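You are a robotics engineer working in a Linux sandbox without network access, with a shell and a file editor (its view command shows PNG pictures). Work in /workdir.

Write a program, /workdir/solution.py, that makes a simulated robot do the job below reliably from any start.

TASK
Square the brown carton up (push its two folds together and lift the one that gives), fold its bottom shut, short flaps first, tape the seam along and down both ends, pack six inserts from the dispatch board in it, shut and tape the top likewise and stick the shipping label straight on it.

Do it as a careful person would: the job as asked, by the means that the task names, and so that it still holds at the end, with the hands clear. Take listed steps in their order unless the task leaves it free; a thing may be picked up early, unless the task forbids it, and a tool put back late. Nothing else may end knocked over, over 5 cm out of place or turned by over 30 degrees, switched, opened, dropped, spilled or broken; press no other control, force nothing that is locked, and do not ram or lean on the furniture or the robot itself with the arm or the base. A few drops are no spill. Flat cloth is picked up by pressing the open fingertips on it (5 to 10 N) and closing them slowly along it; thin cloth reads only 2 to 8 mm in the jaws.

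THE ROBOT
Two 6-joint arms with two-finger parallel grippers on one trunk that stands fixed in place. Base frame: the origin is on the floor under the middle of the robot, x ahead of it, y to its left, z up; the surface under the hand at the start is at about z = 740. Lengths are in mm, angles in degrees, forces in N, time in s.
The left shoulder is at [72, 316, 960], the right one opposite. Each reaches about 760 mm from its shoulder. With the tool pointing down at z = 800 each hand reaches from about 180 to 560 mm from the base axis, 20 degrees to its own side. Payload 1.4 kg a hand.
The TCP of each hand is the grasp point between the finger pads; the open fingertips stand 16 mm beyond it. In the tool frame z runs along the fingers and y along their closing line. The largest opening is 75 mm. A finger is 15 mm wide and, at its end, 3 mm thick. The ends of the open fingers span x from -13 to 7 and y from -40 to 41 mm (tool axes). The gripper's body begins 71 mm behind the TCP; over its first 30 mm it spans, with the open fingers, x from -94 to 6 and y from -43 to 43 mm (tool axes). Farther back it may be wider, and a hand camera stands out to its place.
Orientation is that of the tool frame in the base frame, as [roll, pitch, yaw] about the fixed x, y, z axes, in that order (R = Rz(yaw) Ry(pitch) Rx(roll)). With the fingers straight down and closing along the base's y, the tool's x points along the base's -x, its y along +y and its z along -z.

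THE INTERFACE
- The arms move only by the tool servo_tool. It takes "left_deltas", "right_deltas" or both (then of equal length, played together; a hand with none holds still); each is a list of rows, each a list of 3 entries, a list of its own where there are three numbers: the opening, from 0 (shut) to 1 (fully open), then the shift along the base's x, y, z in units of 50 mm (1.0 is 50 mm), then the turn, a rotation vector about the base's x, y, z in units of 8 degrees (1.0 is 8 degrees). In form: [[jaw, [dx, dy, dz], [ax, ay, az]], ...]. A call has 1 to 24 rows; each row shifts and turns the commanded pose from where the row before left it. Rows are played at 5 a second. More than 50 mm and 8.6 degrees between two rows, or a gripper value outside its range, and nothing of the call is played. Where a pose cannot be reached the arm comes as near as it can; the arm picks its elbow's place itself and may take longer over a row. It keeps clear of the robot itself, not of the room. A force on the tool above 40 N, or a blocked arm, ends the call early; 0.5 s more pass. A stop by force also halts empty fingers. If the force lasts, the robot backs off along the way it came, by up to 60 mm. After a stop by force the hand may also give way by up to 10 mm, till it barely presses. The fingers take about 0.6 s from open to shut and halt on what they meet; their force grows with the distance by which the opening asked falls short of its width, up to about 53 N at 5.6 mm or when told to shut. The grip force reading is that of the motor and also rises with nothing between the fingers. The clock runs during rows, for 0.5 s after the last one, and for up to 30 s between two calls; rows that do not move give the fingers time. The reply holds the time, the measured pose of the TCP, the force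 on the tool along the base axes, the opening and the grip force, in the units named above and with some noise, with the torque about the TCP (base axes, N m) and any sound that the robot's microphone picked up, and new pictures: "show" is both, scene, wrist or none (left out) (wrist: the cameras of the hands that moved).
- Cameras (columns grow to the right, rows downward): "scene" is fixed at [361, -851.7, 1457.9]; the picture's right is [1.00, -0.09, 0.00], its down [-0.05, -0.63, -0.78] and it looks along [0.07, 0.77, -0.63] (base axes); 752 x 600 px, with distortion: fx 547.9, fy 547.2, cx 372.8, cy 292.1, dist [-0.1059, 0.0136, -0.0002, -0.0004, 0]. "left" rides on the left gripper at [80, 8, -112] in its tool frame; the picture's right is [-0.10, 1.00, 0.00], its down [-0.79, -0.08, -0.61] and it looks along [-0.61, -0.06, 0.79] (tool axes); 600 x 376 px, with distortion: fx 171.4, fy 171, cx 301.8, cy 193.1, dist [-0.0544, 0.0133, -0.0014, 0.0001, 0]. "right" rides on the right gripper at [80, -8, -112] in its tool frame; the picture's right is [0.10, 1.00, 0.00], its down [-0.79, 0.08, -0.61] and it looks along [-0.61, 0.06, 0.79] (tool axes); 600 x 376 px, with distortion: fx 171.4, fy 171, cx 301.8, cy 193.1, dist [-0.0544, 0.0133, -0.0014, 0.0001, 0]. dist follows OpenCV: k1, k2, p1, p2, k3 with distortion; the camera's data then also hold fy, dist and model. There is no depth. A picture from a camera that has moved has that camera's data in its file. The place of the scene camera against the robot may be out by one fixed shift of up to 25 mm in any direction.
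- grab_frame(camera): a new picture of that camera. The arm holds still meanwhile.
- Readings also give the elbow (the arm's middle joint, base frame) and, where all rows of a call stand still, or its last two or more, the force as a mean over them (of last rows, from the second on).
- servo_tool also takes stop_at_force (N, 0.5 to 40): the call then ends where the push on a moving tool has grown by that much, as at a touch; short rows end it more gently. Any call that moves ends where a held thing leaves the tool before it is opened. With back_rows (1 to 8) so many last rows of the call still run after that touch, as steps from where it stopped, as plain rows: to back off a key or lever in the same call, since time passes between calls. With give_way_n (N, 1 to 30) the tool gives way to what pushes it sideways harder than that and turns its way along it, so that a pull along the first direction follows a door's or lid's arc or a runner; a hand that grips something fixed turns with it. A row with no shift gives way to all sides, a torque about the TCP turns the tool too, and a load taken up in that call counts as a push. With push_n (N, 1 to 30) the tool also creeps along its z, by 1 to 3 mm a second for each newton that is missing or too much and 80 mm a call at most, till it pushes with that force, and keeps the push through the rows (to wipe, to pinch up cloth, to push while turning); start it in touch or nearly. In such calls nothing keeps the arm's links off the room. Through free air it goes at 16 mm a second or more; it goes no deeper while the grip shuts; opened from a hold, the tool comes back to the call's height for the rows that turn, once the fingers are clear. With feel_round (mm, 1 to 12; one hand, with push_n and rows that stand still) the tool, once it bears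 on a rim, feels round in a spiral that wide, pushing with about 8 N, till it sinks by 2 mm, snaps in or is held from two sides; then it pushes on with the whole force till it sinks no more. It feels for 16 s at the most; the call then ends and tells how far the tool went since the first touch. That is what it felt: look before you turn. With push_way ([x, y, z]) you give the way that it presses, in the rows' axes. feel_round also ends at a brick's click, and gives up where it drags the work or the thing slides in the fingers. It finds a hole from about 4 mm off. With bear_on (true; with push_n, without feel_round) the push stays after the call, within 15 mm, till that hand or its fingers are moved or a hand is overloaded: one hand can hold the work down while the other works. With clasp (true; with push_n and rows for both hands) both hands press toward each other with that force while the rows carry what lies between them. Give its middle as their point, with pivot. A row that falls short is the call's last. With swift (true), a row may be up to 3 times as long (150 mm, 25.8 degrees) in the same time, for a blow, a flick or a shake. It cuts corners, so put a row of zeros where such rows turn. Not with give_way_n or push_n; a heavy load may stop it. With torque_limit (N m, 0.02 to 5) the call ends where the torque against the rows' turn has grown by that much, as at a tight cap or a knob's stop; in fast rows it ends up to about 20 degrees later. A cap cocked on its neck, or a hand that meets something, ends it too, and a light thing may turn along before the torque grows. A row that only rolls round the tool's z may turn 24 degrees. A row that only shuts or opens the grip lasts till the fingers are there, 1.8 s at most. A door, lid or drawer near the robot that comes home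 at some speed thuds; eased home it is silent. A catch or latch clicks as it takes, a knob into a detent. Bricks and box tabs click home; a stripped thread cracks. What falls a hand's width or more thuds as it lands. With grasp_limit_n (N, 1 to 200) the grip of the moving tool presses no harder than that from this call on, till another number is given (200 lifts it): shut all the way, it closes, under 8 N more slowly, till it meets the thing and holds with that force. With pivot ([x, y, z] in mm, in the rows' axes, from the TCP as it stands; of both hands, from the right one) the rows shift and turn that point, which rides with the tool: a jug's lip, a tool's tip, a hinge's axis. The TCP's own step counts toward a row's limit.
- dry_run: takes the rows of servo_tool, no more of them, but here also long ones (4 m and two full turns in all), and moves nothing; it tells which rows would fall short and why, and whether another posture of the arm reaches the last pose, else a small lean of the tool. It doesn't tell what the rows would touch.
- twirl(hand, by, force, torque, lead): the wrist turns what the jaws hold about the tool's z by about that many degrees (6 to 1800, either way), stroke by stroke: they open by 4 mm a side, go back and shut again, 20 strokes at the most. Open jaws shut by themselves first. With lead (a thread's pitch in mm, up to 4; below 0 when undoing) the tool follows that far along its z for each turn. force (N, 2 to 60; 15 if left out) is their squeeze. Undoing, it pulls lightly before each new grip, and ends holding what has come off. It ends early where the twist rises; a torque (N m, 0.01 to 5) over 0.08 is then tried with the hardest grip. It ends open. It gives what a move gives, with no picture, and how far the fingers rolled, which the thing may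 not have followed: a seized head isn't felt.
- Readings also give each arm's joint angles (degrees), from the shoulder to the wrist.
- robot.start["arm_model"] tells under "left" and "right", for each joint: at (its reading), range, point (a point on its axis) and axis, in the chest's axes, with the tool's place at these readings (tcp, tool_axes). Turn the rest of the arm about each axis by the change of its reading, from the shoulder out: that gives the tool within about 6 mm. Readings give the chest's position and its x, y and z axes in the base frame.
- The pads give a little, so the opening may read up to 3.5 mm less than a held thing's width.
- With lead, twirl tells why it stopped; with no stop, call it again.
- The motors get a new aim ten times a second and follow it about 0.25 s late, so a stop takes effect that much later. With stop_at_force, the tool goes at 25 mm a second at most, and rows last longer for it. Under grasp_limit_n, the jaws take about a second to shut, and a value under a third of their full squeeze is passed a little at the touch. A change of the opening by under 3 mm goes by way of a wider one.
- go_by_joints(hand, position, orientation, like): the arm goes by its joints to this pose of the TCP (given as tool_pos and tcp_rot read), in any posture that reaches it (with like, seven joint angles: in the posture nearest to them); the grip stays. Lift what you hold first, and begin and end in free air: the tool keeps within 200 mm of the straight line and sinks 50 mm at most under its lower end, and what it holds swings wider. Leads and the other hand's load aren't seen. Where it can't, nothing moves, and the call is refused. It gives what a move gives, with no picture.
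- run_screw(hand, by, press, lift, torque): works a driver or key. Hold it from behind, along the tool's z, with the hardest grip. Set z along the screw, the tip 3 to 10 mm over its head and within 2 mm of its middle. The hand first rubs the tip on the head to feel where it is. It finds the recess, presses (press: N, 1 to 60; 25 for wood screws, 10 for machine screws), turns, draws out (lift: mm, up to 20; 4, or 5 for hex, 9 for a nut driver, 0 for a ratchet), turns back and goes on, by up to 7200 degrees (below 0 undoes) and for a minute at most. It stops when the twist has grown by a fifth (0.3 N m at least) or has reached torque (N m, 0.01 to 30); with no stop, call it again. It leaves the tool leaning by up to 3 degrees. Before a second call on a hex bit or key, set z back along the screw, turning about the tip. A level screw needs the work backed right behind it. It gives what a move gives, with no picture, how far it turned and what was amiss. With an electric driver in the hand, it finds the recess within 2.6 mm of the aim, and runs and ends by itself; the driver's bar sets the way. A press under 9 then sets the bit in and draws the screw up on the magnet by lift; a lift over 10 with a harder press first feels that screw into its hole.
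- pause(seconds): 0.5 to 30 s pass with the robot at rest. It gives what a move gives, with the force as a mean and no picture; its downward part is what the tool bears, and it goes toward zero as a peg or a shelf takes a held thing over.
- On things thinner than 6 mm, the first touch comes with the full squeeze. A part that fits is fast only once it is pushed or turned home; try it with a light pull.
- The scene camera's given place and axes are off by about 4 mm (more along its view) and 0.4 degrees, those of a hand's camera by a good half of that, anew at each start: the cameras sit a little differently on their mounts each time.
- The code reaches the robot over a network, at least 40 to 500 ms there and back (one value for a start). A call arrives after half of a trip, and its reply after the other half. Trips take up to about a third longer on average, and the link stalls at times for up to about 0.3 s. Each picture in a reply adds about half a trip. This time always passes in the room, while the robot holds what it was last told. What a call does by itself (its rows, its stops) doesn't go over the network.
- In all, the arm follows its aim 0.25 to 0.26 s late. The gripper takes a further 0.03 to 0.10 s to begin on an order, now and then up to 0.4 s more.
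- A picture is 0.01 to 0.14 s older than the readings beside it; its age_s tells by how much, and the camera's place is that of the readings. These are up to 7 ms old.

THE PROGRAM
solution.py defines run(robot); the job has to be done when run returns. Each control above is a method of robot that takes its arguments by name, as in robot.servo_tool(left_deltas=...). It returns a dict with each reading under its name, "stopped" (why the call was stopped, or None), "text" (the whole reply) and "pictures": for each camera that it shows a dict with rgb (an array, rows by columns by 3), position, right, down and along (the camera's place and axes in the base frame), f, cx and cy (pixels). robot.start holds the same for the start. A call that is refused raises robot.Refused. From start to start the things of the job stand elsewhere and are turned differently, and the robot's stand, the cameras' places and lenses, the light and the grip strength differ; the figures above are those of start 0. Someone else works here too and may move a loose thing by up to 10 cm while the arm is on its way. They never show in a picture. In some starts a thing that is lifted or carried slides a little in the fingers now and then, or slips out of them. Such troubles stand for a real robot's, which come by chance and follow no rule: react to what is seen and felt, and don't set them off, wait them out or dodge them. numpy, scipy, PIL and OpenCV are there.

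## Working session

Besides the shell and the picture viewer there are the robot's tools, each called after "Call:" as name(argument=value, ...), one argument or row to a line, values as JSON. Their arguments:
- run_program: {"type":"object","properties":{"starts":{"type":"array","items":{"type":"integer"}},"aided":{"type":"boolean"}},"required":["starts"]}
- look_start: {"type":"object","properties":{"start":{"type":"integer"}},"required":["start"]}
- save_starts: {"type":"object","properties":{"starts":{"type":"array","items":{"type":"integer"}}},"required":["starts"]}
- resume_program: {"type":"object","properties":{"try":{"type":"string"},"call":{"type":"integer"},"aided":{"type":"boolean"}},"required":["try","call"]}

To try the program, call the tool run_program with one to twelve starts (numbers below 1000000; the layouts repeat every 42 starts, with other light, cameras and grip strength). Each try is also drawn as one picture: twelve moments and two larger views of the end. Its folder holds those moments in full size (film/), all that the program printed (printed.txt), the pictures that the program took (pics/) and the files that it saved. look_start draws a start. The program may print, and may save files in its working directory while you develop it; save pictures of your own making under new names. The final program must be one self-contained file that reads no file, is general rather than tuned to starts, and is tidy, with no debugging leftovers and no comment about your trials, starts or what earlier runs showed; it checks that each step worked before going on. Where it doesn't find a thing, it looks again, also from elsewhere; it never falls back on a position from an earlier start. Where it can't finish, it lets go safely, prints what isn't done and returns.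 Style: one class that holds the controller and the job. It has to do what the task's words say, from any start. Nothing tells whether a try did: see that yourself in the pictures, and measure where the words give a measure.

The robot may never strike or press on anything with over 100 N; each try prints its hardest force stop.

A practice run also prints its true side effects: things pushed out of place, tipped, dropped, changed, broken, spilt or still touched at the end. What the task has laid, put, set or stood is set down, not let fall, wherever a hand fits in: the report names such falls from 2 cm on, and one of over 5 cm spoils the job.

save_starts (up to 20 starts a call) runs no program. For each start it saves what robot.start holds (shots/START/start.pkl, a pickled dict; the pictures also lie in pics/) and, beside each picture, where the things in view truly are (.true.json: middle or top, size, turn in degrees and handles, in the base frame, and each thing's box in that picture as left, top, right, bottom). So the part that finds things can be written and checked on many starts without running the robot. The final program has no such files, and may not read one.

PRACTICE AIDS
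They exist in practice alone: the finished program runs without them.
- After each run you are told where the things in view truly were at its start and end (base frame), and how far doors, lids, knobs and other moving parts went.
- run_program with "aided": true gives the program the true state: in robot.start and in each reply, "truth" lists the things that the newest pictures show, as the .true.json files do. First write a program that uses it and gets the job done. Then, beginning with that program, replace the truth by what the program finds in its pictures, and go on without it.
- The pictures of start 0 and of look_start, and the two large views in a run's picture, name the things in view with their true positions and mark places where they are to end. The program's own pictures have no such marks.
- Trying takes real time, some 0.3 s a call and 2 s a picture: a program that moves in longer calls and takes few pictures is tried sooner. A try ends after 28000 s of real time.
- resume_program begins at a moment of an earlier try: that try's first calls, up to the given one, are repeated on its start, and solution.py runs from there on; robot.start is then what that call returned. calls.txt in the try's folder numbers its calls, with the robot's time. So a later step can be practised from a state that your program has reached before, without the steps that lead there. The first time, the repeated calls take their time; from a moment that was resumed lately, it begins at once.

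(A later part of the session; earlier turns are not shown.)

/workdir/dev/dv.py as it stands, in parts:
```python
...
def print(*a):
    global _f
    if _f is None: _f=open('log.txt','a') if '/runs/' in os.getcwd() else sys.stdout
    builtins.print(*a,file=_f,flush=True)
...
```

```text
truly, at the start (base frame, mm): brown carton middle [424.0, 150.0, 742.0], turned -84.0 degrees; insert middle [512.0, 379.0, 765.0], turned 90.0 degrees; brown carton inside top [379.0, 145.0, 828.0], turned -84.0 degrees; insert middle [308.0, 384.0, 765.0], turned 88.0 degrees; insert middle [513.0, 461.0, 765.0], turned 87.0 degrees; insert middle [411.0, 464.0, 765.0], turned 91.0 degrees; insert middle [410.0, 382.0, 765.0], turned 89.0 degrees; insert middle [309.0, 466.0, 765.0], turned 90.0 degrees; shipping label middle [505.0, -377.0, 823.0], turned -91.0 degrees; brown carton back bottom flap middle [347.0, -29.0, 752.0], turned to 0.0 degrees (shut 90.0, open 0.0); brown carton front bottom flap middle [330.0, 140.0, 742.0], turned to 0.0 degrees (shut 90.0, open 0.0); brown carton left bottom flap middle [331.0, 176.0, 749.0], turned to 0.0 degrees (shut 90.0, open 0.0); brown carton back wall middle [440.0, -19.0, 752.0], turned to 178.0 degrees (shut 90.0, open 0.0); brown carton left wall middle [420.0, 185.0, 749.0], turned to 2.0 degrees (shut 90.0, open 0.0); brown carton back top flap middle [534.0, -10.0, 752.0], turned to 0.0 degrees (shut 90.0, open 0.0); brown carton front top flap middle [517.0, 159.0, 742.0], turned to 0.0 degrees (shut 90.0, open 0.0)
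truly, at the end (base frame, mm): brown carton middle [424.0, 150.0, 742.0], turned -84.0 degrees; insert middle [512.0, 379.0, 765.0], turned 90.0 degrees; brown carton inside top [379.0, 145.0, 828.0], turned -84.0 degrees; insert middle [308.0, 384.0, 765.0], turned 88.0 degrees; insert middle [513.0, 461.0, 765.0], turned 87.0 degrees; insert middle [411.0, 464.0, 765.0], turned 91.0 degrees; insert middle [410.0, 382.0, 765.0], turned 89.0 degrees; insert middle [309.0, 466.0, 765.0], turned 90.0 degrees; shipping label middle [505.0, -377.0, 823.0], turned -91.0 degrees; dispatch board middle [414.0, 423.0, 744.0], turned 89.0 degrees; label feeder middle [531.0, -377.0, 785.0], turned -91.0 degrees; taping board middle [461.0, -306.0, 744.0], turned -91.0 degrees; blue tape gun middle [465.0, -237.0, 777.0], turned 1.0 degrees; brown carton left bottom flap middle [331.0, 176.0, 749.0], turned to 0.0 degrees (shut 90.0, open 0.0); brown carton left wall middle [420.0, 185.0, 749.0], turned to 2.0 degrees (shut 90.0, open 0.0); brown carton front bottom flap middle [330.0, 140.0, 742.0], turned to 0.0 degrees (shut 90.0, open 0.0)
truly, parts that move: brown carton back bottom flap turns from 90 (shut) to 0 (open) degrees: 0 at the start, 0 to 0 on the way, 0 at the end; brown carton front bottom flap turns from 90 (shut) to 0 (open) degrees: 0 at the start, 0 to 0 on the way, 0 at the end; brown carton left bottom flap turns from 90 (shut) to 0 (open) degrees: 0 at the start, 0 to 0 on the way, 0 at the end; brown carton back wall turns from 90 (shut) to 0 (open) degrees: 178 at the start, 178 to 178 on the way, 178 at the end; brown carton left wall turns from 90 (shut) to 0 (open) degrees: 2 at the start, 2 to 2 on the way, 2 at the end; brown carton back top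 flap turns from 90 (shut) to 0 (open) degrees: 0 at the start, 0 to 0 on the way, 0 at the end; brown carton front top flap turns from 90 (shut) to 0 (open) degrees: 0 at the start, 0 to 0 on the way, 0 at the end; brown carton left top flap turns from 90 (shut) to 0 (open) degrees: 0 at the start, 0 to 0 on the way, 0 at the end

start 122: the program ran to its end; ended at 145 s after 58 calls; force stops 0; side effects: none; picture: runs/064_start122/film.png
truly, at the start (base frame, mm): brown carton middle [385.0, -69.0, 742.0], turned -76.0 degrees; insert middle [487.0, 152.0, 765.0], turned -94.0 degrees; brown carton inside top [342.0, -80.0, 828.0], turned -76.0 degrees; insert middle [290.0, 250.0, 765.0], turned -94.0 degrees; insert middle [494.0, 233.0, 765.0], turned -96.0 degrees; insert middle [284.0, 169.0, 765.0], turned -97.0 degrees; insert middle [385.0, 160.0, 765.0], turned -93.0 degrees; insert middle [392.0, 242.0, 765.0], turned -95.0 degrees; shipping label middle [387.0, -583.0, 823.0], turned -86.0 degrees; brown carton left bottom flap middle [289.0, -57.0, 749.0], turned to 0.0 degrees (shut 90.0, open 0.0); brown carton front bottom flap middle [294.0, -92.0, 742.0], turned to 0.0 degrees (shut 90.0, open 0.0); brown carton left wall middle [376.0, -35.0, 749.0], turned to 2.0 degrees (shut 90.0, open 0.0); brown carton back bottom flap middle [336.0, -257.0, 752.0], turned to 0.0 degrees (shut 90.0, open 0.0); brown carton back wall middle [427.0, -234.0, 752.0], turned to 178.0 degrees (shut 90.0, open 0.0); brown carton left top flap middle [463.0, -13.0, 749.0], turned to 0.0 degrees (shut 90.0, open 0.0); brown carton front top flap middle [476.0, -46.0, 742.0], turned to 0.0 degrees (shut 90.0, open 0.0)
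truly, at the end (base frame, mm): insert middle [487.0, 152.0, 765.0], turned -94.0 degrees; brown carton inside top [342.0, -80.0, 828.0], turned -76.0 degrees; insert middle [290.0, 250.0, 765.0], turned -94.0 degrees; insert middle [494.0, 233.0, 765.0], turned -96.0 degrees; insert middle [284.0, 169.0, 765.0], turned -97.0 degrees; insert middle [385.0, 160.0, 765.0], turned -93.0 degrees; insert middle [392.0, 242.0, 765.0], turned -95.0 degrees; shipping label middle [387.0, -583.0, 823.0], turned -86.0 degrees; blue tape gun middle [336.0, -448.0, 777.0], turned 6.0 degrees; taping board middle [337.0, -517.0, 744.0], turned -86.0 degrees; label feeder middle [413.0, -582.0, 785.0], turned -86.0 degrees; brown carton back bottom flap middle [336.0, -257.0, 752.0], turned to 0.0 degrees (shut 90.0, open 0.0); brown carton back wall middle [427.0, -234.0, 752.0], turned to 178.0 degrees (shut 90.0, open 0.0); dispatch board middle [385.0, 201.0, 744.0], turned -95.0 degrees; brown carton right top flap middle [523.0, -245.0, 745.0], turned to -0.0 degrees (shut 90.0, open 0.0); brown carton back top flap middle [518.0, -210.0, 752.0], turned to 0.0 degrees (shut 90.0, open 0.0)
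truly, parts that move: brown carton left bottom flap turns from 90 (shut) to 0 (open) degrees: 0 at the start, 0 to 0 on the way, 0 at the end; brown carton front bottom flap turns from 90 (shut) to 0 (open) degrees: 0 at the start, 0 to 0 on the way, 0 at the end; brown carton left wall turns from 90 (shut) to 0 (open) degrees: 2 at the start, 2 to 2 on the way, 2 at the end; brown carton back bottom flap turns from 90 (shut) to 0 (open) degrees: 0 at the start, 0 to 0 on the way, 0 at the end; brown carton back wall turns from 90 (shut) to 0 (open) degrees: 178 at the start, 178 to 178 on the way, 178 at the end; brown carton left top flap turns from 90 (shut) to 0 (open) degrees: 0 at the start, 0 to 0 on the way, 0 at the end; brown carton front top flap turns from 90 (shut) to 0 (open) degrees: 0 at the start, 0 to 0 on the way, 0 at the end; brown carton right wall turns from 90 (shut) to 0 (open) degrees: 2 at the start, 2 to 2 on the way, 2 at the end
```

```bash
cd /workdir; bash dev/sm 064 200 9 | grep -v "found label"
```

```text
# 064_start101: 0 done; t=0 140  real 310
FAIL find the things on the bench find_things:1817>calibrate:1947>calibrate:796 name 'INSERT_TOP' is not defined
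NameError: name 'INSERT_TOP' is not defined
# 064_start106: 0 done; t=0 122  real 281
FAIL find the things on the bench find_things:1817>calibrate:1947>calibrate:796 name 'INSERT_TOP' is not defined
NameError: name 'INSERT_TOP' is not defined
# 064_start122: 0 done; t=0 139  real 293
FAIL find the things on the bench find_things:1817>calibrate:1947>calibrate:796 name 'INSERT_TOP' is not defined
NameError: name 'INSERT_TOP' is not defined
# 064_start85: 0 done; t=0 125  real 266
FAIL find the things on the bench find_things:1817>calibrate:1947>calibrate:796 name 'INSERT_TOP' is not defined
NameError: name 'INSERT_TOP' is not defined
# 064_start86: 0 done; t=0 120  real 279
FAIL find the things on the bench find_things:1817>calibrate:1947>calibrate:796 name 'INSERT_TOP' is not defined
NameError: name 'INSERT_TOP' is not defined
# 064_start87: 0 done; t=0 124  real 275
FAIL find the things on the bench find_things:1817>calibrate:1947>calibrate:796 name 'INSERT_TOP' is not defined
NameError: name 'INSERT_TOP' is not defined
# 064_start88: 0 done; t=0 127  real 302
FAIL find the things on the bench find_things:1817>calibrate:1947>calibrate:796 name 'INSERT_TOP' is not defined
NameError: name 'INSERT_TOP' is not defined
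# 064_start89: 0 done; t=0 119  real 257
FAIL find the things on the bench find_things:1817>calibrate:1947>calibrate:796 name 'INSERT_TOP' is not defined
NameError: name 'INSERT_TOP' is not defined
# 064_start91: 0 done; t=0 129  real 303
FAIL find the things on the bench find_things:1817>calibrate:1947>calibrate:796 name 'INSERT_TOP' is not defined
NameError: name 'INSERT_TOP' is not defined
# 064_start92: 0 done; t=0 124  real 287
FAIL find the things on the bench find_things:1817>calibrate:1947>calibrate:796 name 'INSERT_TOP' is not defined
NameError: name 'INSERT_TOP' is not defined
# 064_start94: 0 done; t=0 120  real 286
FAIL find the things on the bench find_things:1817>calibrate:1947>calibrate:796 name 'INSERT_TOP' is not defined
NameError: name 'INSERT_TOP' is not defined
# 064_start96: 0 done; t=0 129  real 304
FAIL find the things on the bench find_things:1817>calibrate:1947>calibrate:796 name 'INSERT_TOP' is not defined
NameError: name 'INSERT_TOP' is not defined
```

```bash
cd /workdir; grep -n "INSERT_TOP" -r dev/src; wc -l dev/src/*; cat dev/src/00_head.py; cat dev/src/30_cam.py
```

```text
dev/src/30_cam.py:165:            known = np.where(height > (INSERT_TOP + LABEL_TOP) / 2, LABEL_TOP, INSERT_TOP)
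    54 dev/src/00_head.py
   166 dev/src/10_geo.py
    88 dev/src/15_shapes.py
   322 dev/src/20_arm.py
   182 dev/src/30_cam.py
   180 dev/src/40_fit.py
   183 dev/src/50_square.py
   204 dev/src/55_fold.py
   107 dev/src/58_pick.py
   140 dev/src/60_tape.py
    90 dev/src/70_pack.py
    94 dev/src/80_label.py
    58 dev/src/90_run.py
     4 dev/src/99_end.py
  1872 total
"""Squares up, tapes, packs, shuts and labels a carton with two soft arms.

Lengths are in mm, angles in degrees and forces in N. A pose is a 4 x 4 matrix in the base
frame. A hand is LEFT or RIGHT, which is also the sign of y on its side.
"""
import contextlib
import itertools
import re

import cv2
import numpy as np
from scipy.sparse.csgraph import dijkstra
from scipy.spatial.transform import Rotation

LEFT, RIGHT = HANDS = (1, -1)
NAME = {LEFT: "left", RIGHT: "right"}
X, Y, Z = np.eye(3)

# The arms: link lengths, joint ranges, and how the soft joints behave.
SHOULDER, UPPER_ARM, FOREARM, WRIST_LINK, ELBOW_BEND = 20.0, 264.0, 252.2, 74.1, 13.77
WRIST = np.array([-44.0, 0, -166.2])
LOW = np.array([-147.0, -87, 21, -87, 4, -117])
HIGH = np.array([172.0, 117, 174, 87, 176, 117])
STIFFNESS = np.array([80.0, 80, 80, 10, 10, 10])  # N m per radian
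FRICTION = np.array([0.35, 0.95, 0.95, 0.9, 1.05, 0.9])  # how far a joint trails its aim
FLEX = np.array([0.1, 0.03, 0.04, 0.08, 0.11, 0.12])  # unread yield per degree of that trail

# Points of the shut fingers' end, and balls (x, y, z, radius) that cover the hand.
TIP, HEEL, TOE = np.array([[-3.0, 0, 16], [-13, 0, 16], [7, 0, 16]])
FINGER = np.array([(-8, 1, 12, 4), (2, 1, 12, 4), (-13, 2, 0, 6), (0, 2, 0, 6), (-22, 3, -16, 8),
                   (-3, 5, -16, 9), (-38, 5, -34, 10), (-6, 8, -35, 12), (-72, 6, -58, 11),
                   (-42, 9, -55, 14), (-8, 12, -57, 15)], float)
PALM = np.array([(x, y, -86, 21) for x in (-76, -44, -12) for y in (-25, 25)]
                + [(-44, 0, -120, 35), (-44, 0, -160, 38), (-44, 0, -195, 32), (15, 0, -115, 11),
                   (38, 0, -115, 11), (60, 0, -115, 12), (86, 0, -119, 24)], float)

TABLE = 740.0
BOARD_TOP = 748.0
LABEL_TOP = 823.0
GUN_HEIGHT = 777.0
# The tape gun in its own frame: roller, weight, centre of gravity, and balls that cover it.
ROLLER, GUN_WEIGHT, GUN_BALANCE = np.array([141.0, -50, 0]), 3.5, np.array([20.0, 0, 0])
GUN_BALLS = np.array([(x, -18.5, 0, 19) for x in (-138, -105, -30)] + [(105, -25, 0, 25), (141, -50, -12, 14), (141, -50, 12, 14)]
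                     + [(36 + x, 8 + y, 0, 27) for x, y in ((31, 0), (15, 27), (-15, 27), (-31, 0), (-15, -27), (15, -27))])
ON_TOP, ON_WALL = 65.3, 136.3  # the roller's middle from the carton's, as it rolls on these
FLAT = 2.2  # the angle between the walls of the flat carton
FLAP, FLAP_NOTCH = 86.0, (1.0, 3.0)
# How the carton can rest: its turn from standing, and its middle's height with square and sheared walls.
POSTURES = {"lying": (-90 * X, 3.7, 85), "on flaps": (0 * X, 137, 0), "on end": (90 * Y, 3.7, 120),
            "upright": (0 * X, 53, 0)}
INSERT_HEIGHT, INSERT_WEIGHT = 34.0, 0.5
INSERT_BALLS = np.array([(x, y, 17, 21) for x in (-8, 8) for y in (-20, 20)])
INSERTS = [f"insert {number}" for number in range(1, 7)]
SURE = 0.4  # the share of its edges that shows a thing to be there

    # ---------------------------------------------------------------- cameras

    def picture(self, hand):
        """A picture, with what is needed to place its camera."""
        view = dict(self.call("grab_frame", camera=NAME[hand])["pictures"][NAME[hand]])
        camera = pose(place=view["position"]) @ aligned(view["along"], view["right"])
        joints = self.joints(hand, camera @ inverse(nominal_mount(hand)))
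        view.update(hand=hand, joints=joints - self.offset[hand],
                    pose=forward(hand, joints) @ self.mount[hand])
        own = np.column_stack(self.balls(hand, joints, self.opening(hand) / 75, laden=False))
        other = np.column_stack(self.balls(-hand, self.joints(-hand), self.opening(-hand) / 75))
        slide = np.array([(-4, y, -66, 15) for y in np.linspace(-1, 1, 7) * (22 + 0.45 * self.opening(hand))])
        slide[:, :3] = put(forward(hand, joints), slide[:, :3])
        own = np.vstack([slide, own[np.linalg.norm(own[:, :3] - view["pose"][:3, 3], axis=1) > 72]])
        view["clear"] = self.unhidden(view, np.vstack([own + [0, 0, 0, 2], other + [0, 0, 0, 5]]))
        return view

    @staticmethod
    def pixels(view, points):
        """Where points show in a picture; far outside it for those behind or beside the camera."""
        world = inverse(view["pose"]).astype(np.float32)
        x, y, depth = world[:3, :3] @ points.reshape(-1, 3).T.astype(np.float32) + world[:3, 3:]
        depth = np.maximum(depth, 1e-3)
        x, y = (x / depth).clip(-5, 5), (y / depth).clip(-5, 5)
        k1, k2, p1, p2, k3, fx, fy, cx, cy = map(float, [*view["dist"], *(view[k] for k in ("f", "fy", "cx", "cy"))])
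        r2 = np.minimum(x * x + y * y, 6)
        gain = 1 + r2 * (k1 + r2 * (k2 + r2 * k3)) + 2 * (p1 * y + p2 * x)
        return np.stack([fx * (x * gain + p2 * r2) + cx, fy * (y * gain + p1 * r2) + cy],
                        -1).reshape(points.shape[:-1] + (2,))

    @staticmethod
    def sample(image, pixels):
        flat = pixels.reshape(-1, pixels.shape[-2], 2).astype(np.float32)
        out = cv2.remap(image, flat, None, cv2.INTER_LINEAR)
        return out.reshape(pixels.shape[:-1] + image.shape[2:])

    def unhidden(self, view, balls):
        """Mask of the picture that these balls leave free."""
        mask = np.ones(view["rgb"].shape[:2], np.uint8)
        ring = stack(cos(np.arange(0, 360, 30)), sin(np.arange(0, 360, 30)), 0)
        for centre, radius in zip(balls[:, :3], balls[:, 3]):
            sight = centre - view["pose"][:3, 3]
            rim = centre + 1.1 * radius * rotate(aligned(sight, (0.3, 0.5, 0.8)), ring)
            rim = rim[unit(rim - view["pose"][:3, 3]) @ view["pose"][:3, 2] > 0.2]
            if len(rim) > 2:
                cv2.fillConvexPoly(mask, cv2.convexHull(self.pixels(view, rim).astype(np.int32)), 0)
        return mask

    @staticmethod
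    def grid(height, pitch):
        """Points of a level map of the bench, ahead at the top and the left at the left."""
        return stack(np.arange(860, 140, -pitch)[:, None], np.arange(760, -760, -pitch), height)

    def from_above(self, view, points):
        """The picture laid onto a map's points, and how well it shows each."""
        pixels = self.pixels(view, points)
        sight = points - view["pose"][:3, 3]
        steep = -unit(sight)[..., 2]
        worth = self.sample(view["clear"], pixels) * (steep > 0.4) * steep ** 3
        return self.sample(view["rgb"], pixels), worth * 300 / max(sight[0, 0, 2] * -1, 200)

    def viewpoints(self, hand, target, distances, slopes, bearings=(0, 360), count=1500):
        """Joint angles with a free arm and the target in the camera's open view."""
        slope, bearing, roll, distance, off = self.random.uniform(
            *np.transpose([slopes, bearings, (0, 360), distances, (8, 22)]), (count, 5)).T
        back = stack(cos(slope) * cos(bearing), cos(slope) * sin(bearing), sin(slope))
        tools = aligned(-back, stack(cos(roll), sin(roll), 0)) @ turn(Y, off)
        joints = solve(hand, placed(tools, self.mount[hand][:3, 3], target + distance[:, None] * back))
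        joints = joints[self.slack(hand, joints) > 6]
        return joints[self.clearance(hand, joints) > 30]

    def park(self, hand):
        self.travel(hand, forward(hand, np.array([-35.0, -15, 115, 45, 90, 0])))

    # ---------------------------------------------------------------- calibration

    def tour(self):
        """Pictures of the bench from many postures of both arms."""
        self.things["unknown"] = [box(pose(), (180, -900, TABLE), (900, 900, 835)),
                                  box(pose(), (630, -900, TABLE), (900, 900, 1150))]
        views = []
        for hand in sorted(HANDS, key=lambda h: h * self.tool(h)[1, 3]):
            self.park(hand)
        for hand in HANDS:
            chosen = [self.goal[hand]]
            for side, lowest in 3 * [(370, 55), (0, 65), (330, 45), (-230, 38)]:
                options = self.viewpoints(hand, np.array([460, side * hand, 760]), (250, 420),
                                          (lowest, 90), count=3000)
                options = options[self.slack(hand, options) > 10]
                novelty = np.linalg.norm((options[:, None] - chosen) * [1.3, 1, 1, 1.3, 1.2, 0.7], axis=-1)
                chosen.append(options[novelty.min(1).argmax()])
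            for joints in sorted(chosen[1:], key=lambda q: q[5] + 0.4 * q[0]):
                self.travel(hand, forward(hand, joints), jaw=0)
                views.append(self.picture(hand))
            self.park(hand)
        return views

    def features(self, view):
        """Marks in a picture: their places on the map, looks, rays and whether they are print."""
        points = self.grid(775, 1.6)
        image, worth = self.from_above(view, points)
        grey = cv2.cvtColor(image, cv2.COLOR_RGB2GRAY)
        sift = cv2.SIFT_create(contrastThreshold=0.02, edgeThreshold=6)
        found = sift.detect(grey, cv2.erode((worth > 0).astype(np.uint8), np.ones((11, 11))))
        marks = {(k.pt, k.size): cv2.KeyPoint(*k.pt, k.size, 0, octave=k.octave)
                 for k in found if k.size < 16}
        if len(marks) < 3:
            return None
        marks, looks = sift.compute(grey, list(marks.values()))
        at = np.array([k.pt for k in marks])
        places = points[0, 0] - 1.6 * stack(at[:, 1], at[:, 0], 0)
        pale = cv2.dilate(image.min(-1), np.ones((9, 9)))
        return (places, np.sqrt(looks / looks.sum(1, keepdims=True)),
                unit(put(inverse(view["pose"]), places)), self.sample(pale, at) > 0.7 * pale.max())

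    def matches(self, views):
        """Marks seen in two pictures: the pictures' numbers, both rays, and whether they are print."""
        marks, out = [self.features(view) for view in views], []
        for (i, a), (j, b) in itertools.combinations(enumerate(marks), 2):
            if a and b:
                unlike = 1 - a[1] @ b[1].T
                unlike[np.linalg.norm(a[0][:, None] - b[0], axis=-1) > 90] = 2
                mate, (first, second) = unlike.argmin(1), np.partition(unlike, 1).T[:2]
                k = np.flatnonzero((unlike.argmin(0)[mate] == np.arange(len(mate)))
                                   & (first < 0.7 * second) & (first < 0.1))
                k = self.random.permutation(k)[:60]
                out.append((np.full(len(k), i), np.full(len(k), j), a[2][k], b[2][mate[k]], a[3][k]))
        return [np.concatenate(part) for part in zip(*out)]

    def calibrate(self, views):
        """Finds the joints' zero errors and the cameras' mounts that make the pictures agree.

        Each picture may also turn a little by itself, for the play in the joints.
        """
        first, second, rays_a, rays_b, printed = self.matches(views)
        doubt = np.r_[np.tile([1.5, 0.5, 0.5, 3, 3, 3, 1.2, 1.2, 1.2, 0.2, 0.2, 0.2], 2),
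                      np.full(3 * len(views), 0.2)]
        hands = np.array([view["hand"] for view in views])
        joints = np.array([view["joints"] for view in views])

        def unpack(values):
            values = values * doubt
            arms = {h: (v[:6], nominal_mount(h) @ shift(*v[6:9]) @ turn(v[9:]))
                    for h, v in zip(HANDS, values[:24].reshape(2, 12))}
            cameras = turn(values[24:].reshape(-1, 3))
            for hand, (offset, mount) in arms.items():
                own = hands == hand
                cameras[own] = forward(hand, joints[own] + offset) @ mount @ cameras[own]
            return arms, cameras

        def misses(values):
            """By how many pixels two rays miss, the height where they meet, and pixels per mm of it."""
            cameras = unpack(values)[1]
            a, b = rotate(cameras[first], rays_a), rotate(cameras[second], rays_b)
            base, normal = cameras[second, :3, 3] - cameras[first, :3, 3], np.cross(a, b)
            spans = np.hypot(*(np.linalg.norm(np.cross(base, ray), axis=1) for ray in (a, b)))
            reach = dot(np.cross(base, b), normal) / dot(normal, normal)
            return (171 * dot(base, normal) / spans, cameras[first, 2, 3] + reach * a[:, 2],
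                    0.2 * np.linalg.norm(normal, axis=1))

        values = np.zeros(len(doubt))
        for scale in (14, 10, 7, 5, 3.5, 2.5, 2, 1.5, 1.2, 1, 0.8, 0.7, 0.7):
            across, height, gain = misses(values)
            known = np.where(height > (INSERT_TOP + LABEL_TOP) / 2, LABEL_TOP, INSERT_TOP)
            flat = printed & (abs(height - known) < 5 * scale + 4) & (scale < 3)
            trials = [misses(values + 1e-3 * e) for e in np.eye(len(values))]
            miss = np.r_[across, (height - known) * gain]
            slopes = np.array([np.r_[t[0] - across, (t[1] - height) * gain] for t in trials]) / 1e-3
            weight = np.r_[abs(height - 820) < 110 + 10 * scale, flat] / (1 + (miss / scale) ** 2) ** 2
            weight /= 3 * min(scale, 2) ** 2
            values -= np.linalg.solve(slopes * weight @ slopes.T + np.eye(len(values)),
                                      slopes @ (weight * miss) + values)
        pairs = (hands[first] + hands[second])[abs(across) < 1]
        if min((pairs == kind).sum() for kind in (-2, 0, 2)) < 40:
            raise RuntimeError("the pictures do not agree")
        arms, cameras = unpack(values)
        for hand, (offset, mount) in arms.items():
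            self.goal[hand] = self.goal[hand] + offset - self.offset[hand]
            self.offset[hand], self.mount[hand] = offset, mount
        for view, camera in zip(views, cameras):
            view["pose"] = camera
```

```bash
cd /workdir; cat dev/src/40_fit.py; python3 -c "import pyflakes" 
```

```text
    # ---------------------------------------------------------------- finding things

    def edges(self, view, blur):
        """The picture's edges as vectors of twice their direction, spread over so many pixels; and its mask."""
        if "edges" not in view:
            image = np.log(cv2.GaussianBlur(view["rgb"].astype(np.float32), (0, 0), 0.8) + 15)
            image = np.dstack([image.mean(-1), 1.5 * (image[..., 0] - image[..., 2])])
            slope = (cv2.Scharr(image, -1, 1, 0) + 1j * cv2.Scharr(image, -1, 0, 1)) / 32
            doubled = (slope ** 2).sum(-1)
            power, across = abs(doubled), np.angle(doubled) / 2
            at, step = stack(*np.indices(power.shape)[::-1]), stack(np.cos(across), np.sin(across))
            ridge = power >= np.maximum(self.sample(power, at + step), self.sample(power, at - step))
            doubled *= -1.0 * ridge * view["clear"] / (power + 0.025 ** 2)
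            view["edges"] = stack(doubled.real, doubled.imag).astype(np.float32)
        spread = cv2.GaussianBlur(view["edges"], (0, 0), blur) * (2.5 * blur)
        spread /= np.maximum(1, np.hypot(spread[..., :1], spread[..., 1:]))
        return np.dstack([spread, view["clear"]])

    def rate(self, shape, rows, views, maps, hiding, most=None):
        """For rows of values, the share of a shape's edges that the pictures show there.

        What the shape hides of itself is judged from the first row.
        """
        parts = shape(rows)
        first = [(frame[0], half) for frame, half in parts]
        wires = [outline(half) for _, half in parts]
        points = np.vstack([put(frame, wire[0]) for (frame, _), wire in zip(first, wires)])
        owner = np.repeat(range(len(parts)), [wire.shape[1] for wire in wires])
        wires = np.concatenate(wires, 1).astype(np.float32)
        frames = np.stack([frame[:, :3] for frame, _ in parts], 1).astype(np.float32)
        scores, total = np.zeros(len(rows)), np.full(len(rows), 10.0)
        for view, edges in zip(views, maps):
            seen = np.flatnonzero(~hidden(points, view["pose"][:3, 3], [*first, *hiding]))
            seen = np.sort(self.random.permutation(seen)[:most])
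            for chunk in np.array_split(np.arange(len(rows)), 1 + len(rows) // 500) if len(seen) else ():
                start, end = self.pixels(view, np.concatenate(
                    [wires[:, None, seen[owner[seen] == i]] @ np.swapaxes(frames[chunk, i, :, :3], 1, 2)
                     + frames[chunk, None, i, :, 3] for i in np.unique(owner[seen])], 2))
                (x, y), (a, b, clear) = np.moveaxis(end - start, -1, 0), np.moveaxis(self.sample(edges, start), -1, 0)
                scores[chunk] += ((a * (x * x - y * y) + b * 2 * x * y) / (x * x + y * y + 0.02)).clip(0).sum(1)
                total[chunk] += (0.2 + 0.8 * clear).sum(1)
        return scores / total

    def fit(self, shape, views, guess, spread, hiding=()):
        """The values, within their spread from the guess, that lay a shape best onto the edges; and how well.

        Rival candidates are improved by random steps, in ever sharper pictures, while the worst drop out.
        """
        guess, spread = np.array(guess, float), np.array(spread, float)
        corners = np.stack([put(frame, sign * half) for sign in (1, -1) for frame, half
                            in shape(guess + np.eye(len(guess) + 1, len(guess), -1))], 1)
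        grain = np.minimum(1.5 / np.linalg.norm(corners[1:] - corners[0], axis=-1).max(1).clip(0.01), spread) + 1e-9
        count = int(np.clip(2 * np.prod(np.maximum(spread / (4 * grain), 1)), 300, 30000))
        rows = np.vstack([guess, guess + spread * self.random.uniform(-1, 1, (count, len(guess)))])
        rivals = min(32, 4 + count // 300)
        for blur in (6, 4, 2.6, 1.7, 1.2):
            maps = [self.edges(view, blur) for view in views]
            for _ in range(3):
                scores = self.rate(shape, rows, views, maps, hiding, 70 if rivals > 8 else 200)
                rows = rows[np.argsort(0.006 * (((rows - guess) / (spread + 1e-9)) ** 2).sum(1) - scores)]
                elite = []
                while len(elite) < rivals and len(rows):
                    near = (abs(rows - rows[0]) < 2 * blur * grain).all(1)
                    elite.append(np.resize(rows[near], (6, len(guess))))
                    rows = rows[~near]
                parents = np.repeat(np.vstack(elite), max(6, 36 // len(elite)), 0)
                noise = self.random.normal(0, 0.5 * blur * grain, parents.shape)
                noise *= self.random.random(noise.shape) < 3 / np.count_nonzero(spread)
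                rows = np.vstack([*elite, parents + noise]).clip(guess - spread, guess + spread)
            rivals = rivals // 2 + 1 if blur > 2 else 1
        best = elite[0].mean(0)
        return best, self.rate(shape, best[None], views, maps, hiding)[0]

    def showing(self, views, place, radius, count):
        """The pictures that show the surroundings of a place best."""
        ring = stack(place[0] + radius * cos(np.arange(0, 360, 30)), place[1] + radius * sin(np.arange(0, 360, 30)), 770)

        def worth(view):
            sight = view["pose"][:3, 3] - ring
            return np.mean(self.sample(view["clear"], self.pixels(view, ring)) * sight[:, 2] / dot(sight, sight))

        return sorted(views, key=worth)[-count:]

    def shape(self, name, posture=None):
        if name in INSERTS:
            low = self.footing(name)
            return block(48, 72, low, low + INSERT_HEIGHT)
        return SHAPES.get(name, lambda values: carton_parts(values, posture or self.posture))

    def footing(self, insert):
        """The height of what an insert lies on."""
        place = np.r_[self.known.get(insert, self.known["dispatch board"])[:2], TABLE + 4]
        return BOARD_TOP if box_distance(place, self.things["dispatch board"][0]) < 5 else TABLE

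    def note(self, name, values):
        """Takes these values as the thing's state."""
        self.known[name] = np.array(values, float)
        self.things[name] = self.shape(name)(self.known[name])
        if name == "label":
            self.things["feeder"] = [box(level(values), (-64, -40, TABLE), (64, 90, LABEL_TOP))]

    def survey(self, views):
        """Finds everything on the bench."""
        def find(name, guess, spread):
            guess, spread = np.array(guess, float), np.array(spread, float)
            rough = self.fit(self.shape(name), self.showing(views, guess, 1.2 * spread[:2].max(), 10), guess, spread)[0]
            spread[:3] = np.minimum(spread[:3], (10, 10, 3))
            values, found = self.fit(self.shape(name), self.showing(views, rough, 80, 8), rough, spread)
            print("   found", name, values[:4], round(found, 2))  # DEBUG
            if found < 0.3:
                raise RuntimeError(f"the {name} is not to be seen")
            self.note(name, values)
            return values

        find("table edge", (280, 0, 0), (140, 0, 10))
        find("leaflet", (720, 0, 0), (150, 200, 12))
        find("carton", np.r_[450, -50, 90, FLAT, np.zeros(8)], np.r_[170, 170, 90, np.zeros(9)])
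        board = find("taping board", (450, -420, -90), (170, 170, 25))
        find("gun", board + [0, 60, 90], (110, 110, 30))
        find("label", board + [45, -60, 0], (110, 110, 20))
        board = find("dispatch board", (450, 350, 0), (170, 200, 90))
        for name, place in zip(INSERTS, itertools.product((-41, 41), (-102, 0, 102), (0,))):
            find(name, np.r_[put(level(board), place)[:2], board[2]], (30, 40, 25))
        del self.things["unknown"]

    def face(self, hand, target, distance, anew=False):
        """Brings a hand's camera to a view of the target from its own side: the nearest, or any."""
        for slopes, bearings, spread in (((38, 62), (25, 85), 30), ((30, 90), (10, 120), 70)):
            options = self.viewpoints(hand, target, distance + np.array([-spread, spread]), slopes,
                                      sorted(180 - hand * np.array(bearings)), 2500)
            if len(options):
                away = np.linalg.norm(options - self.goal[hand], axis=1) * (not anew)
                self.travel(hand, forward(hand, options[away.argmin()]), jaw=0)
                return self.picture(hand)
        raise RuntimeError(f"the {NAME[hand]} hand finds no place to look from")

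    def others(self, name):
        return [part for other, parts in self.things.items() if other not in (name, "table") for part in parts]

    def glance(self, hand, name, spread):
        """Corrects what is known of a thing by one picture from where the hand is, if that shows it well enough."""
        values, found = self.fit(self.shape(name), [self.picture(hand)], self.known[name], spread, self.others(name))
        print("   glance", name, values, round(found, 2))  # DEBUG
        if found > 0.7 * SURE:
            self.note(name, values)

    def search(self, name, posture, guess, spread, views):
        """Fits a thing all round a guess, but not where things that look the same lie."""
        shape, hiding = self.shape(name, posture), self.others(name)
        twins = [(*put(frame, (0, y, 0)), 36) for other, ((frame, _), *_) in self.things.items()
                 if name in INSERTS and other in INSERTS and other != name for y in (-16, 16)]
        masked = [{**{key: part for key, part in view.items() if key != "edges"},
                   "clear": view["clear"] & self.unhidden(view, np.reshape(twins, (-1, 4)))} for view in views]
        wide = np.r_[120, 120, 90 if name in INSERTS else 35, np.minimum(spread[3:], 1)]
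        values, found = self.fit(shape, views, self.fit(shape, masked, guess, wide, hiding)[0], spread, hiding)
        print("   look wide", name, posture, values, round(found, 2))  # DEBUG
        return values, found, posture

    def look(self, name, spread, hands=HANDS, views=()):
        """Finds a thing near where it is expected; else all round there, in other postures and from other places."""
        guess, spread, views = self.known[name], np.array(spread, float), list(views)
        target, rivals = balance(self.things[name]), self.rivals if name == "carton" else []
        for attempt in range(3):
            if attempt or not views:
                views += [self.face(hand, target, 350 if name == "carton" else 260, attempt) for hand in hands]
            fits = [(*self.fit(self.shape(name), views, guess, spread, self.others(name)), self.posture)]
            print("   look", name, fits[0][0], round(fits[0][1], 2))  # DEBUG
            near = (abs(fits[0][0] - guess) < 0.6 * spread)[:3].all()
            for number, (posture, values) in enumerate([(self.posture, guess), *rivals]):
                if max(fit[1] for fit in fits) > SURE * (0.8 if number == 1 else 0.9 if near else 1):
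                    break
                fits.append(self.search(name, posture, values, spread, views))
            values, found, posture = max(fits, key=lambda fit: fit[1])
            if found > SURE * (0.85 - 0.07 * attempt):
                self.posture = posture
                rivals.clear()
                self.note(name, values)
                return values
        raise RuntimeError(f"the {name} is not to be seen")Traceback (most recent call last):
  File "<string>", line 1, in <module>
    import pyflakes
ModuleNotFoundError: No module named 'pyflakes'
```

```bash
cd /workdir; sed -i 's/known = np.where(height > (INSERT_TOP + LABEL_TOP) \/ 2, LABEL_TOP, INSERT_TOP)/known = np.where(height > LABEL_TOP - 20.5, LABEL_TOP, BOARD_TOP + INSERT_HEIGHT)/' dev/src/30_cam.py; grep -n INSERT_TOP dev/src_060/00_head.py
cat > dev/names.py <<'E'
import ast, sys, builtins, symtable
src=open(sys.argv[1]).read()
t=symtable.symtable(src,'x','exec')
top={s.get_name() for s in t.get_symbols() if s.is_assigned() or s.is_imported() or s.is_namespace()}|set(dir(builtins))
used=set()
def walk(t):
    for s in t.get_symbols():
        if s.is_global() and s.is_referenced():
            used.add(s.get_name())
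            if s.get_name() not in top: print('undefined',s.get_name(),'in',t.get_name())
        if t.get_type()=='function' and s.is_local() and s.is_assigned() and not s.is_referenced() and s.get_name()!='_':
            kids=set()
            def k(t):
                for c in t.get_children():
                    kids.update(x.get_name() for x in c.get_symbols()); k(c)
            k(t)
            if s.get_name() not in kids: print('unused local',s.get_name(),'in',t.get_name())
    for c in t.get_children(): walk(c)
walk(t)
for s in t.get_symbols():
    if s.is_referenced(): used.add(s.get_name())
print('unused globals',[n for n in top-set(dir(builtins)) if n not in used])
tree=ast.parse(src)
defs={n.name for n in ast.walk(tree) if isinstance(n,ast.FunctionDef)}
st={n.attr for n in ast.walk(tree) if isinstance(n,ast.Attribute) and isinstance(n.value,ast.Name) and n.value.id=='self' and isinstance(n.ctx,ast.Store)}
ld={n.attr for n in ast.walk(tree) if isinstance(n,ast.Attribute) and isinstance(n.value,ast.Name) and n.value.id=='self' and isinstance(n.ctx,ast.Load)}
print('undefined attrs',ld-st-defs)
cls=[n for n in tree.body if isinstance(n,ast.ClassDef)][0]
print('unused methods',[n.name for n in cls.body if isinstance(n,ast.FunctionDef) and n.name not in ld], 'unused attrs', st-ld)
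E
bash dev/build; python3 dev/names.py dev/job.py; cat dev/whole; cat dev/seelook.py; ls runs/060_start42 | head -50
```

```text
38:INSERT_TOP = 782.0
unused local frame in carton_parts
unused local long_wall in carton_parts
unused local short_wall in carton_parts
unused local rest in send
unused local shoulder in balls
unused local elbow in balls
unused local crook in balls
unused local end in balls
unused local centres in room
unused local radii in room
unused local frames in rate
unused local twins in search
unused local target in look
unused local points in gap
unused local squeeze in tumble
unused local rows in tumble
unused local i in genexpr
unused local i in genexpr
unused local balls in rating
unused local rating in take_insert
unused globals ['run']
undefined attrs set()
unused methods ['__init__', 'run'] unused attrs set()
cd /workdir; bash dev/build
{ echo 'import os; os.environ["OMP_NUM_THREADS"]=os.environ["OPENBLAS_NUM_THREADS"]="1"'; cat dev/job.py; grep -Ev '^(import job|from job import|job.print=|import os;)' dev/dv.py; echo 'cv2.setNumThreads(1)'; echo '@guarded'; echo 'def run(c): c.run()'; } > solution.py
import sys,glob; sys.path.insert(0,'/workdir/dev')
from vis import *
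c=Dev(Fake(0)); ims=[]
for f in sys.argv[2:]:
    d=pickle.load(open(f,'rb')); c.posture=d['posture']; parts=c.shape(d['name'])(d['got'])
    for v in d['views'][:int(sys.argv[1])]: ims.append(crop(c,v,parts,3,size=420,m=25))
sheet(ims,min(3,len(ims)))
calls.txt
died.pkl
died_scene.png
fail0393_scene.png
fail0404_scene.png
film
film.png
log.txt
look0059.pk
look0077.pk
look0094.pk
look0111.pk
look0126.pk
look0130.pk
look0143.pk
look0164.pk
look0182.pk
look0200.pk
look0204.pk
look0222.pk
look0224.pk
look0238.pk
look0243.pk
look0250.pk
look0334.pk
look0347.pk
look0361.pk
look0364.pk
look0387.pk
look0401.pk
pics
printed.txt
s00.pkl
s01.pkl
s02.pkl
s03.pkl
s04.pkl
s05.pkl
s06.pkl
solution.py
```

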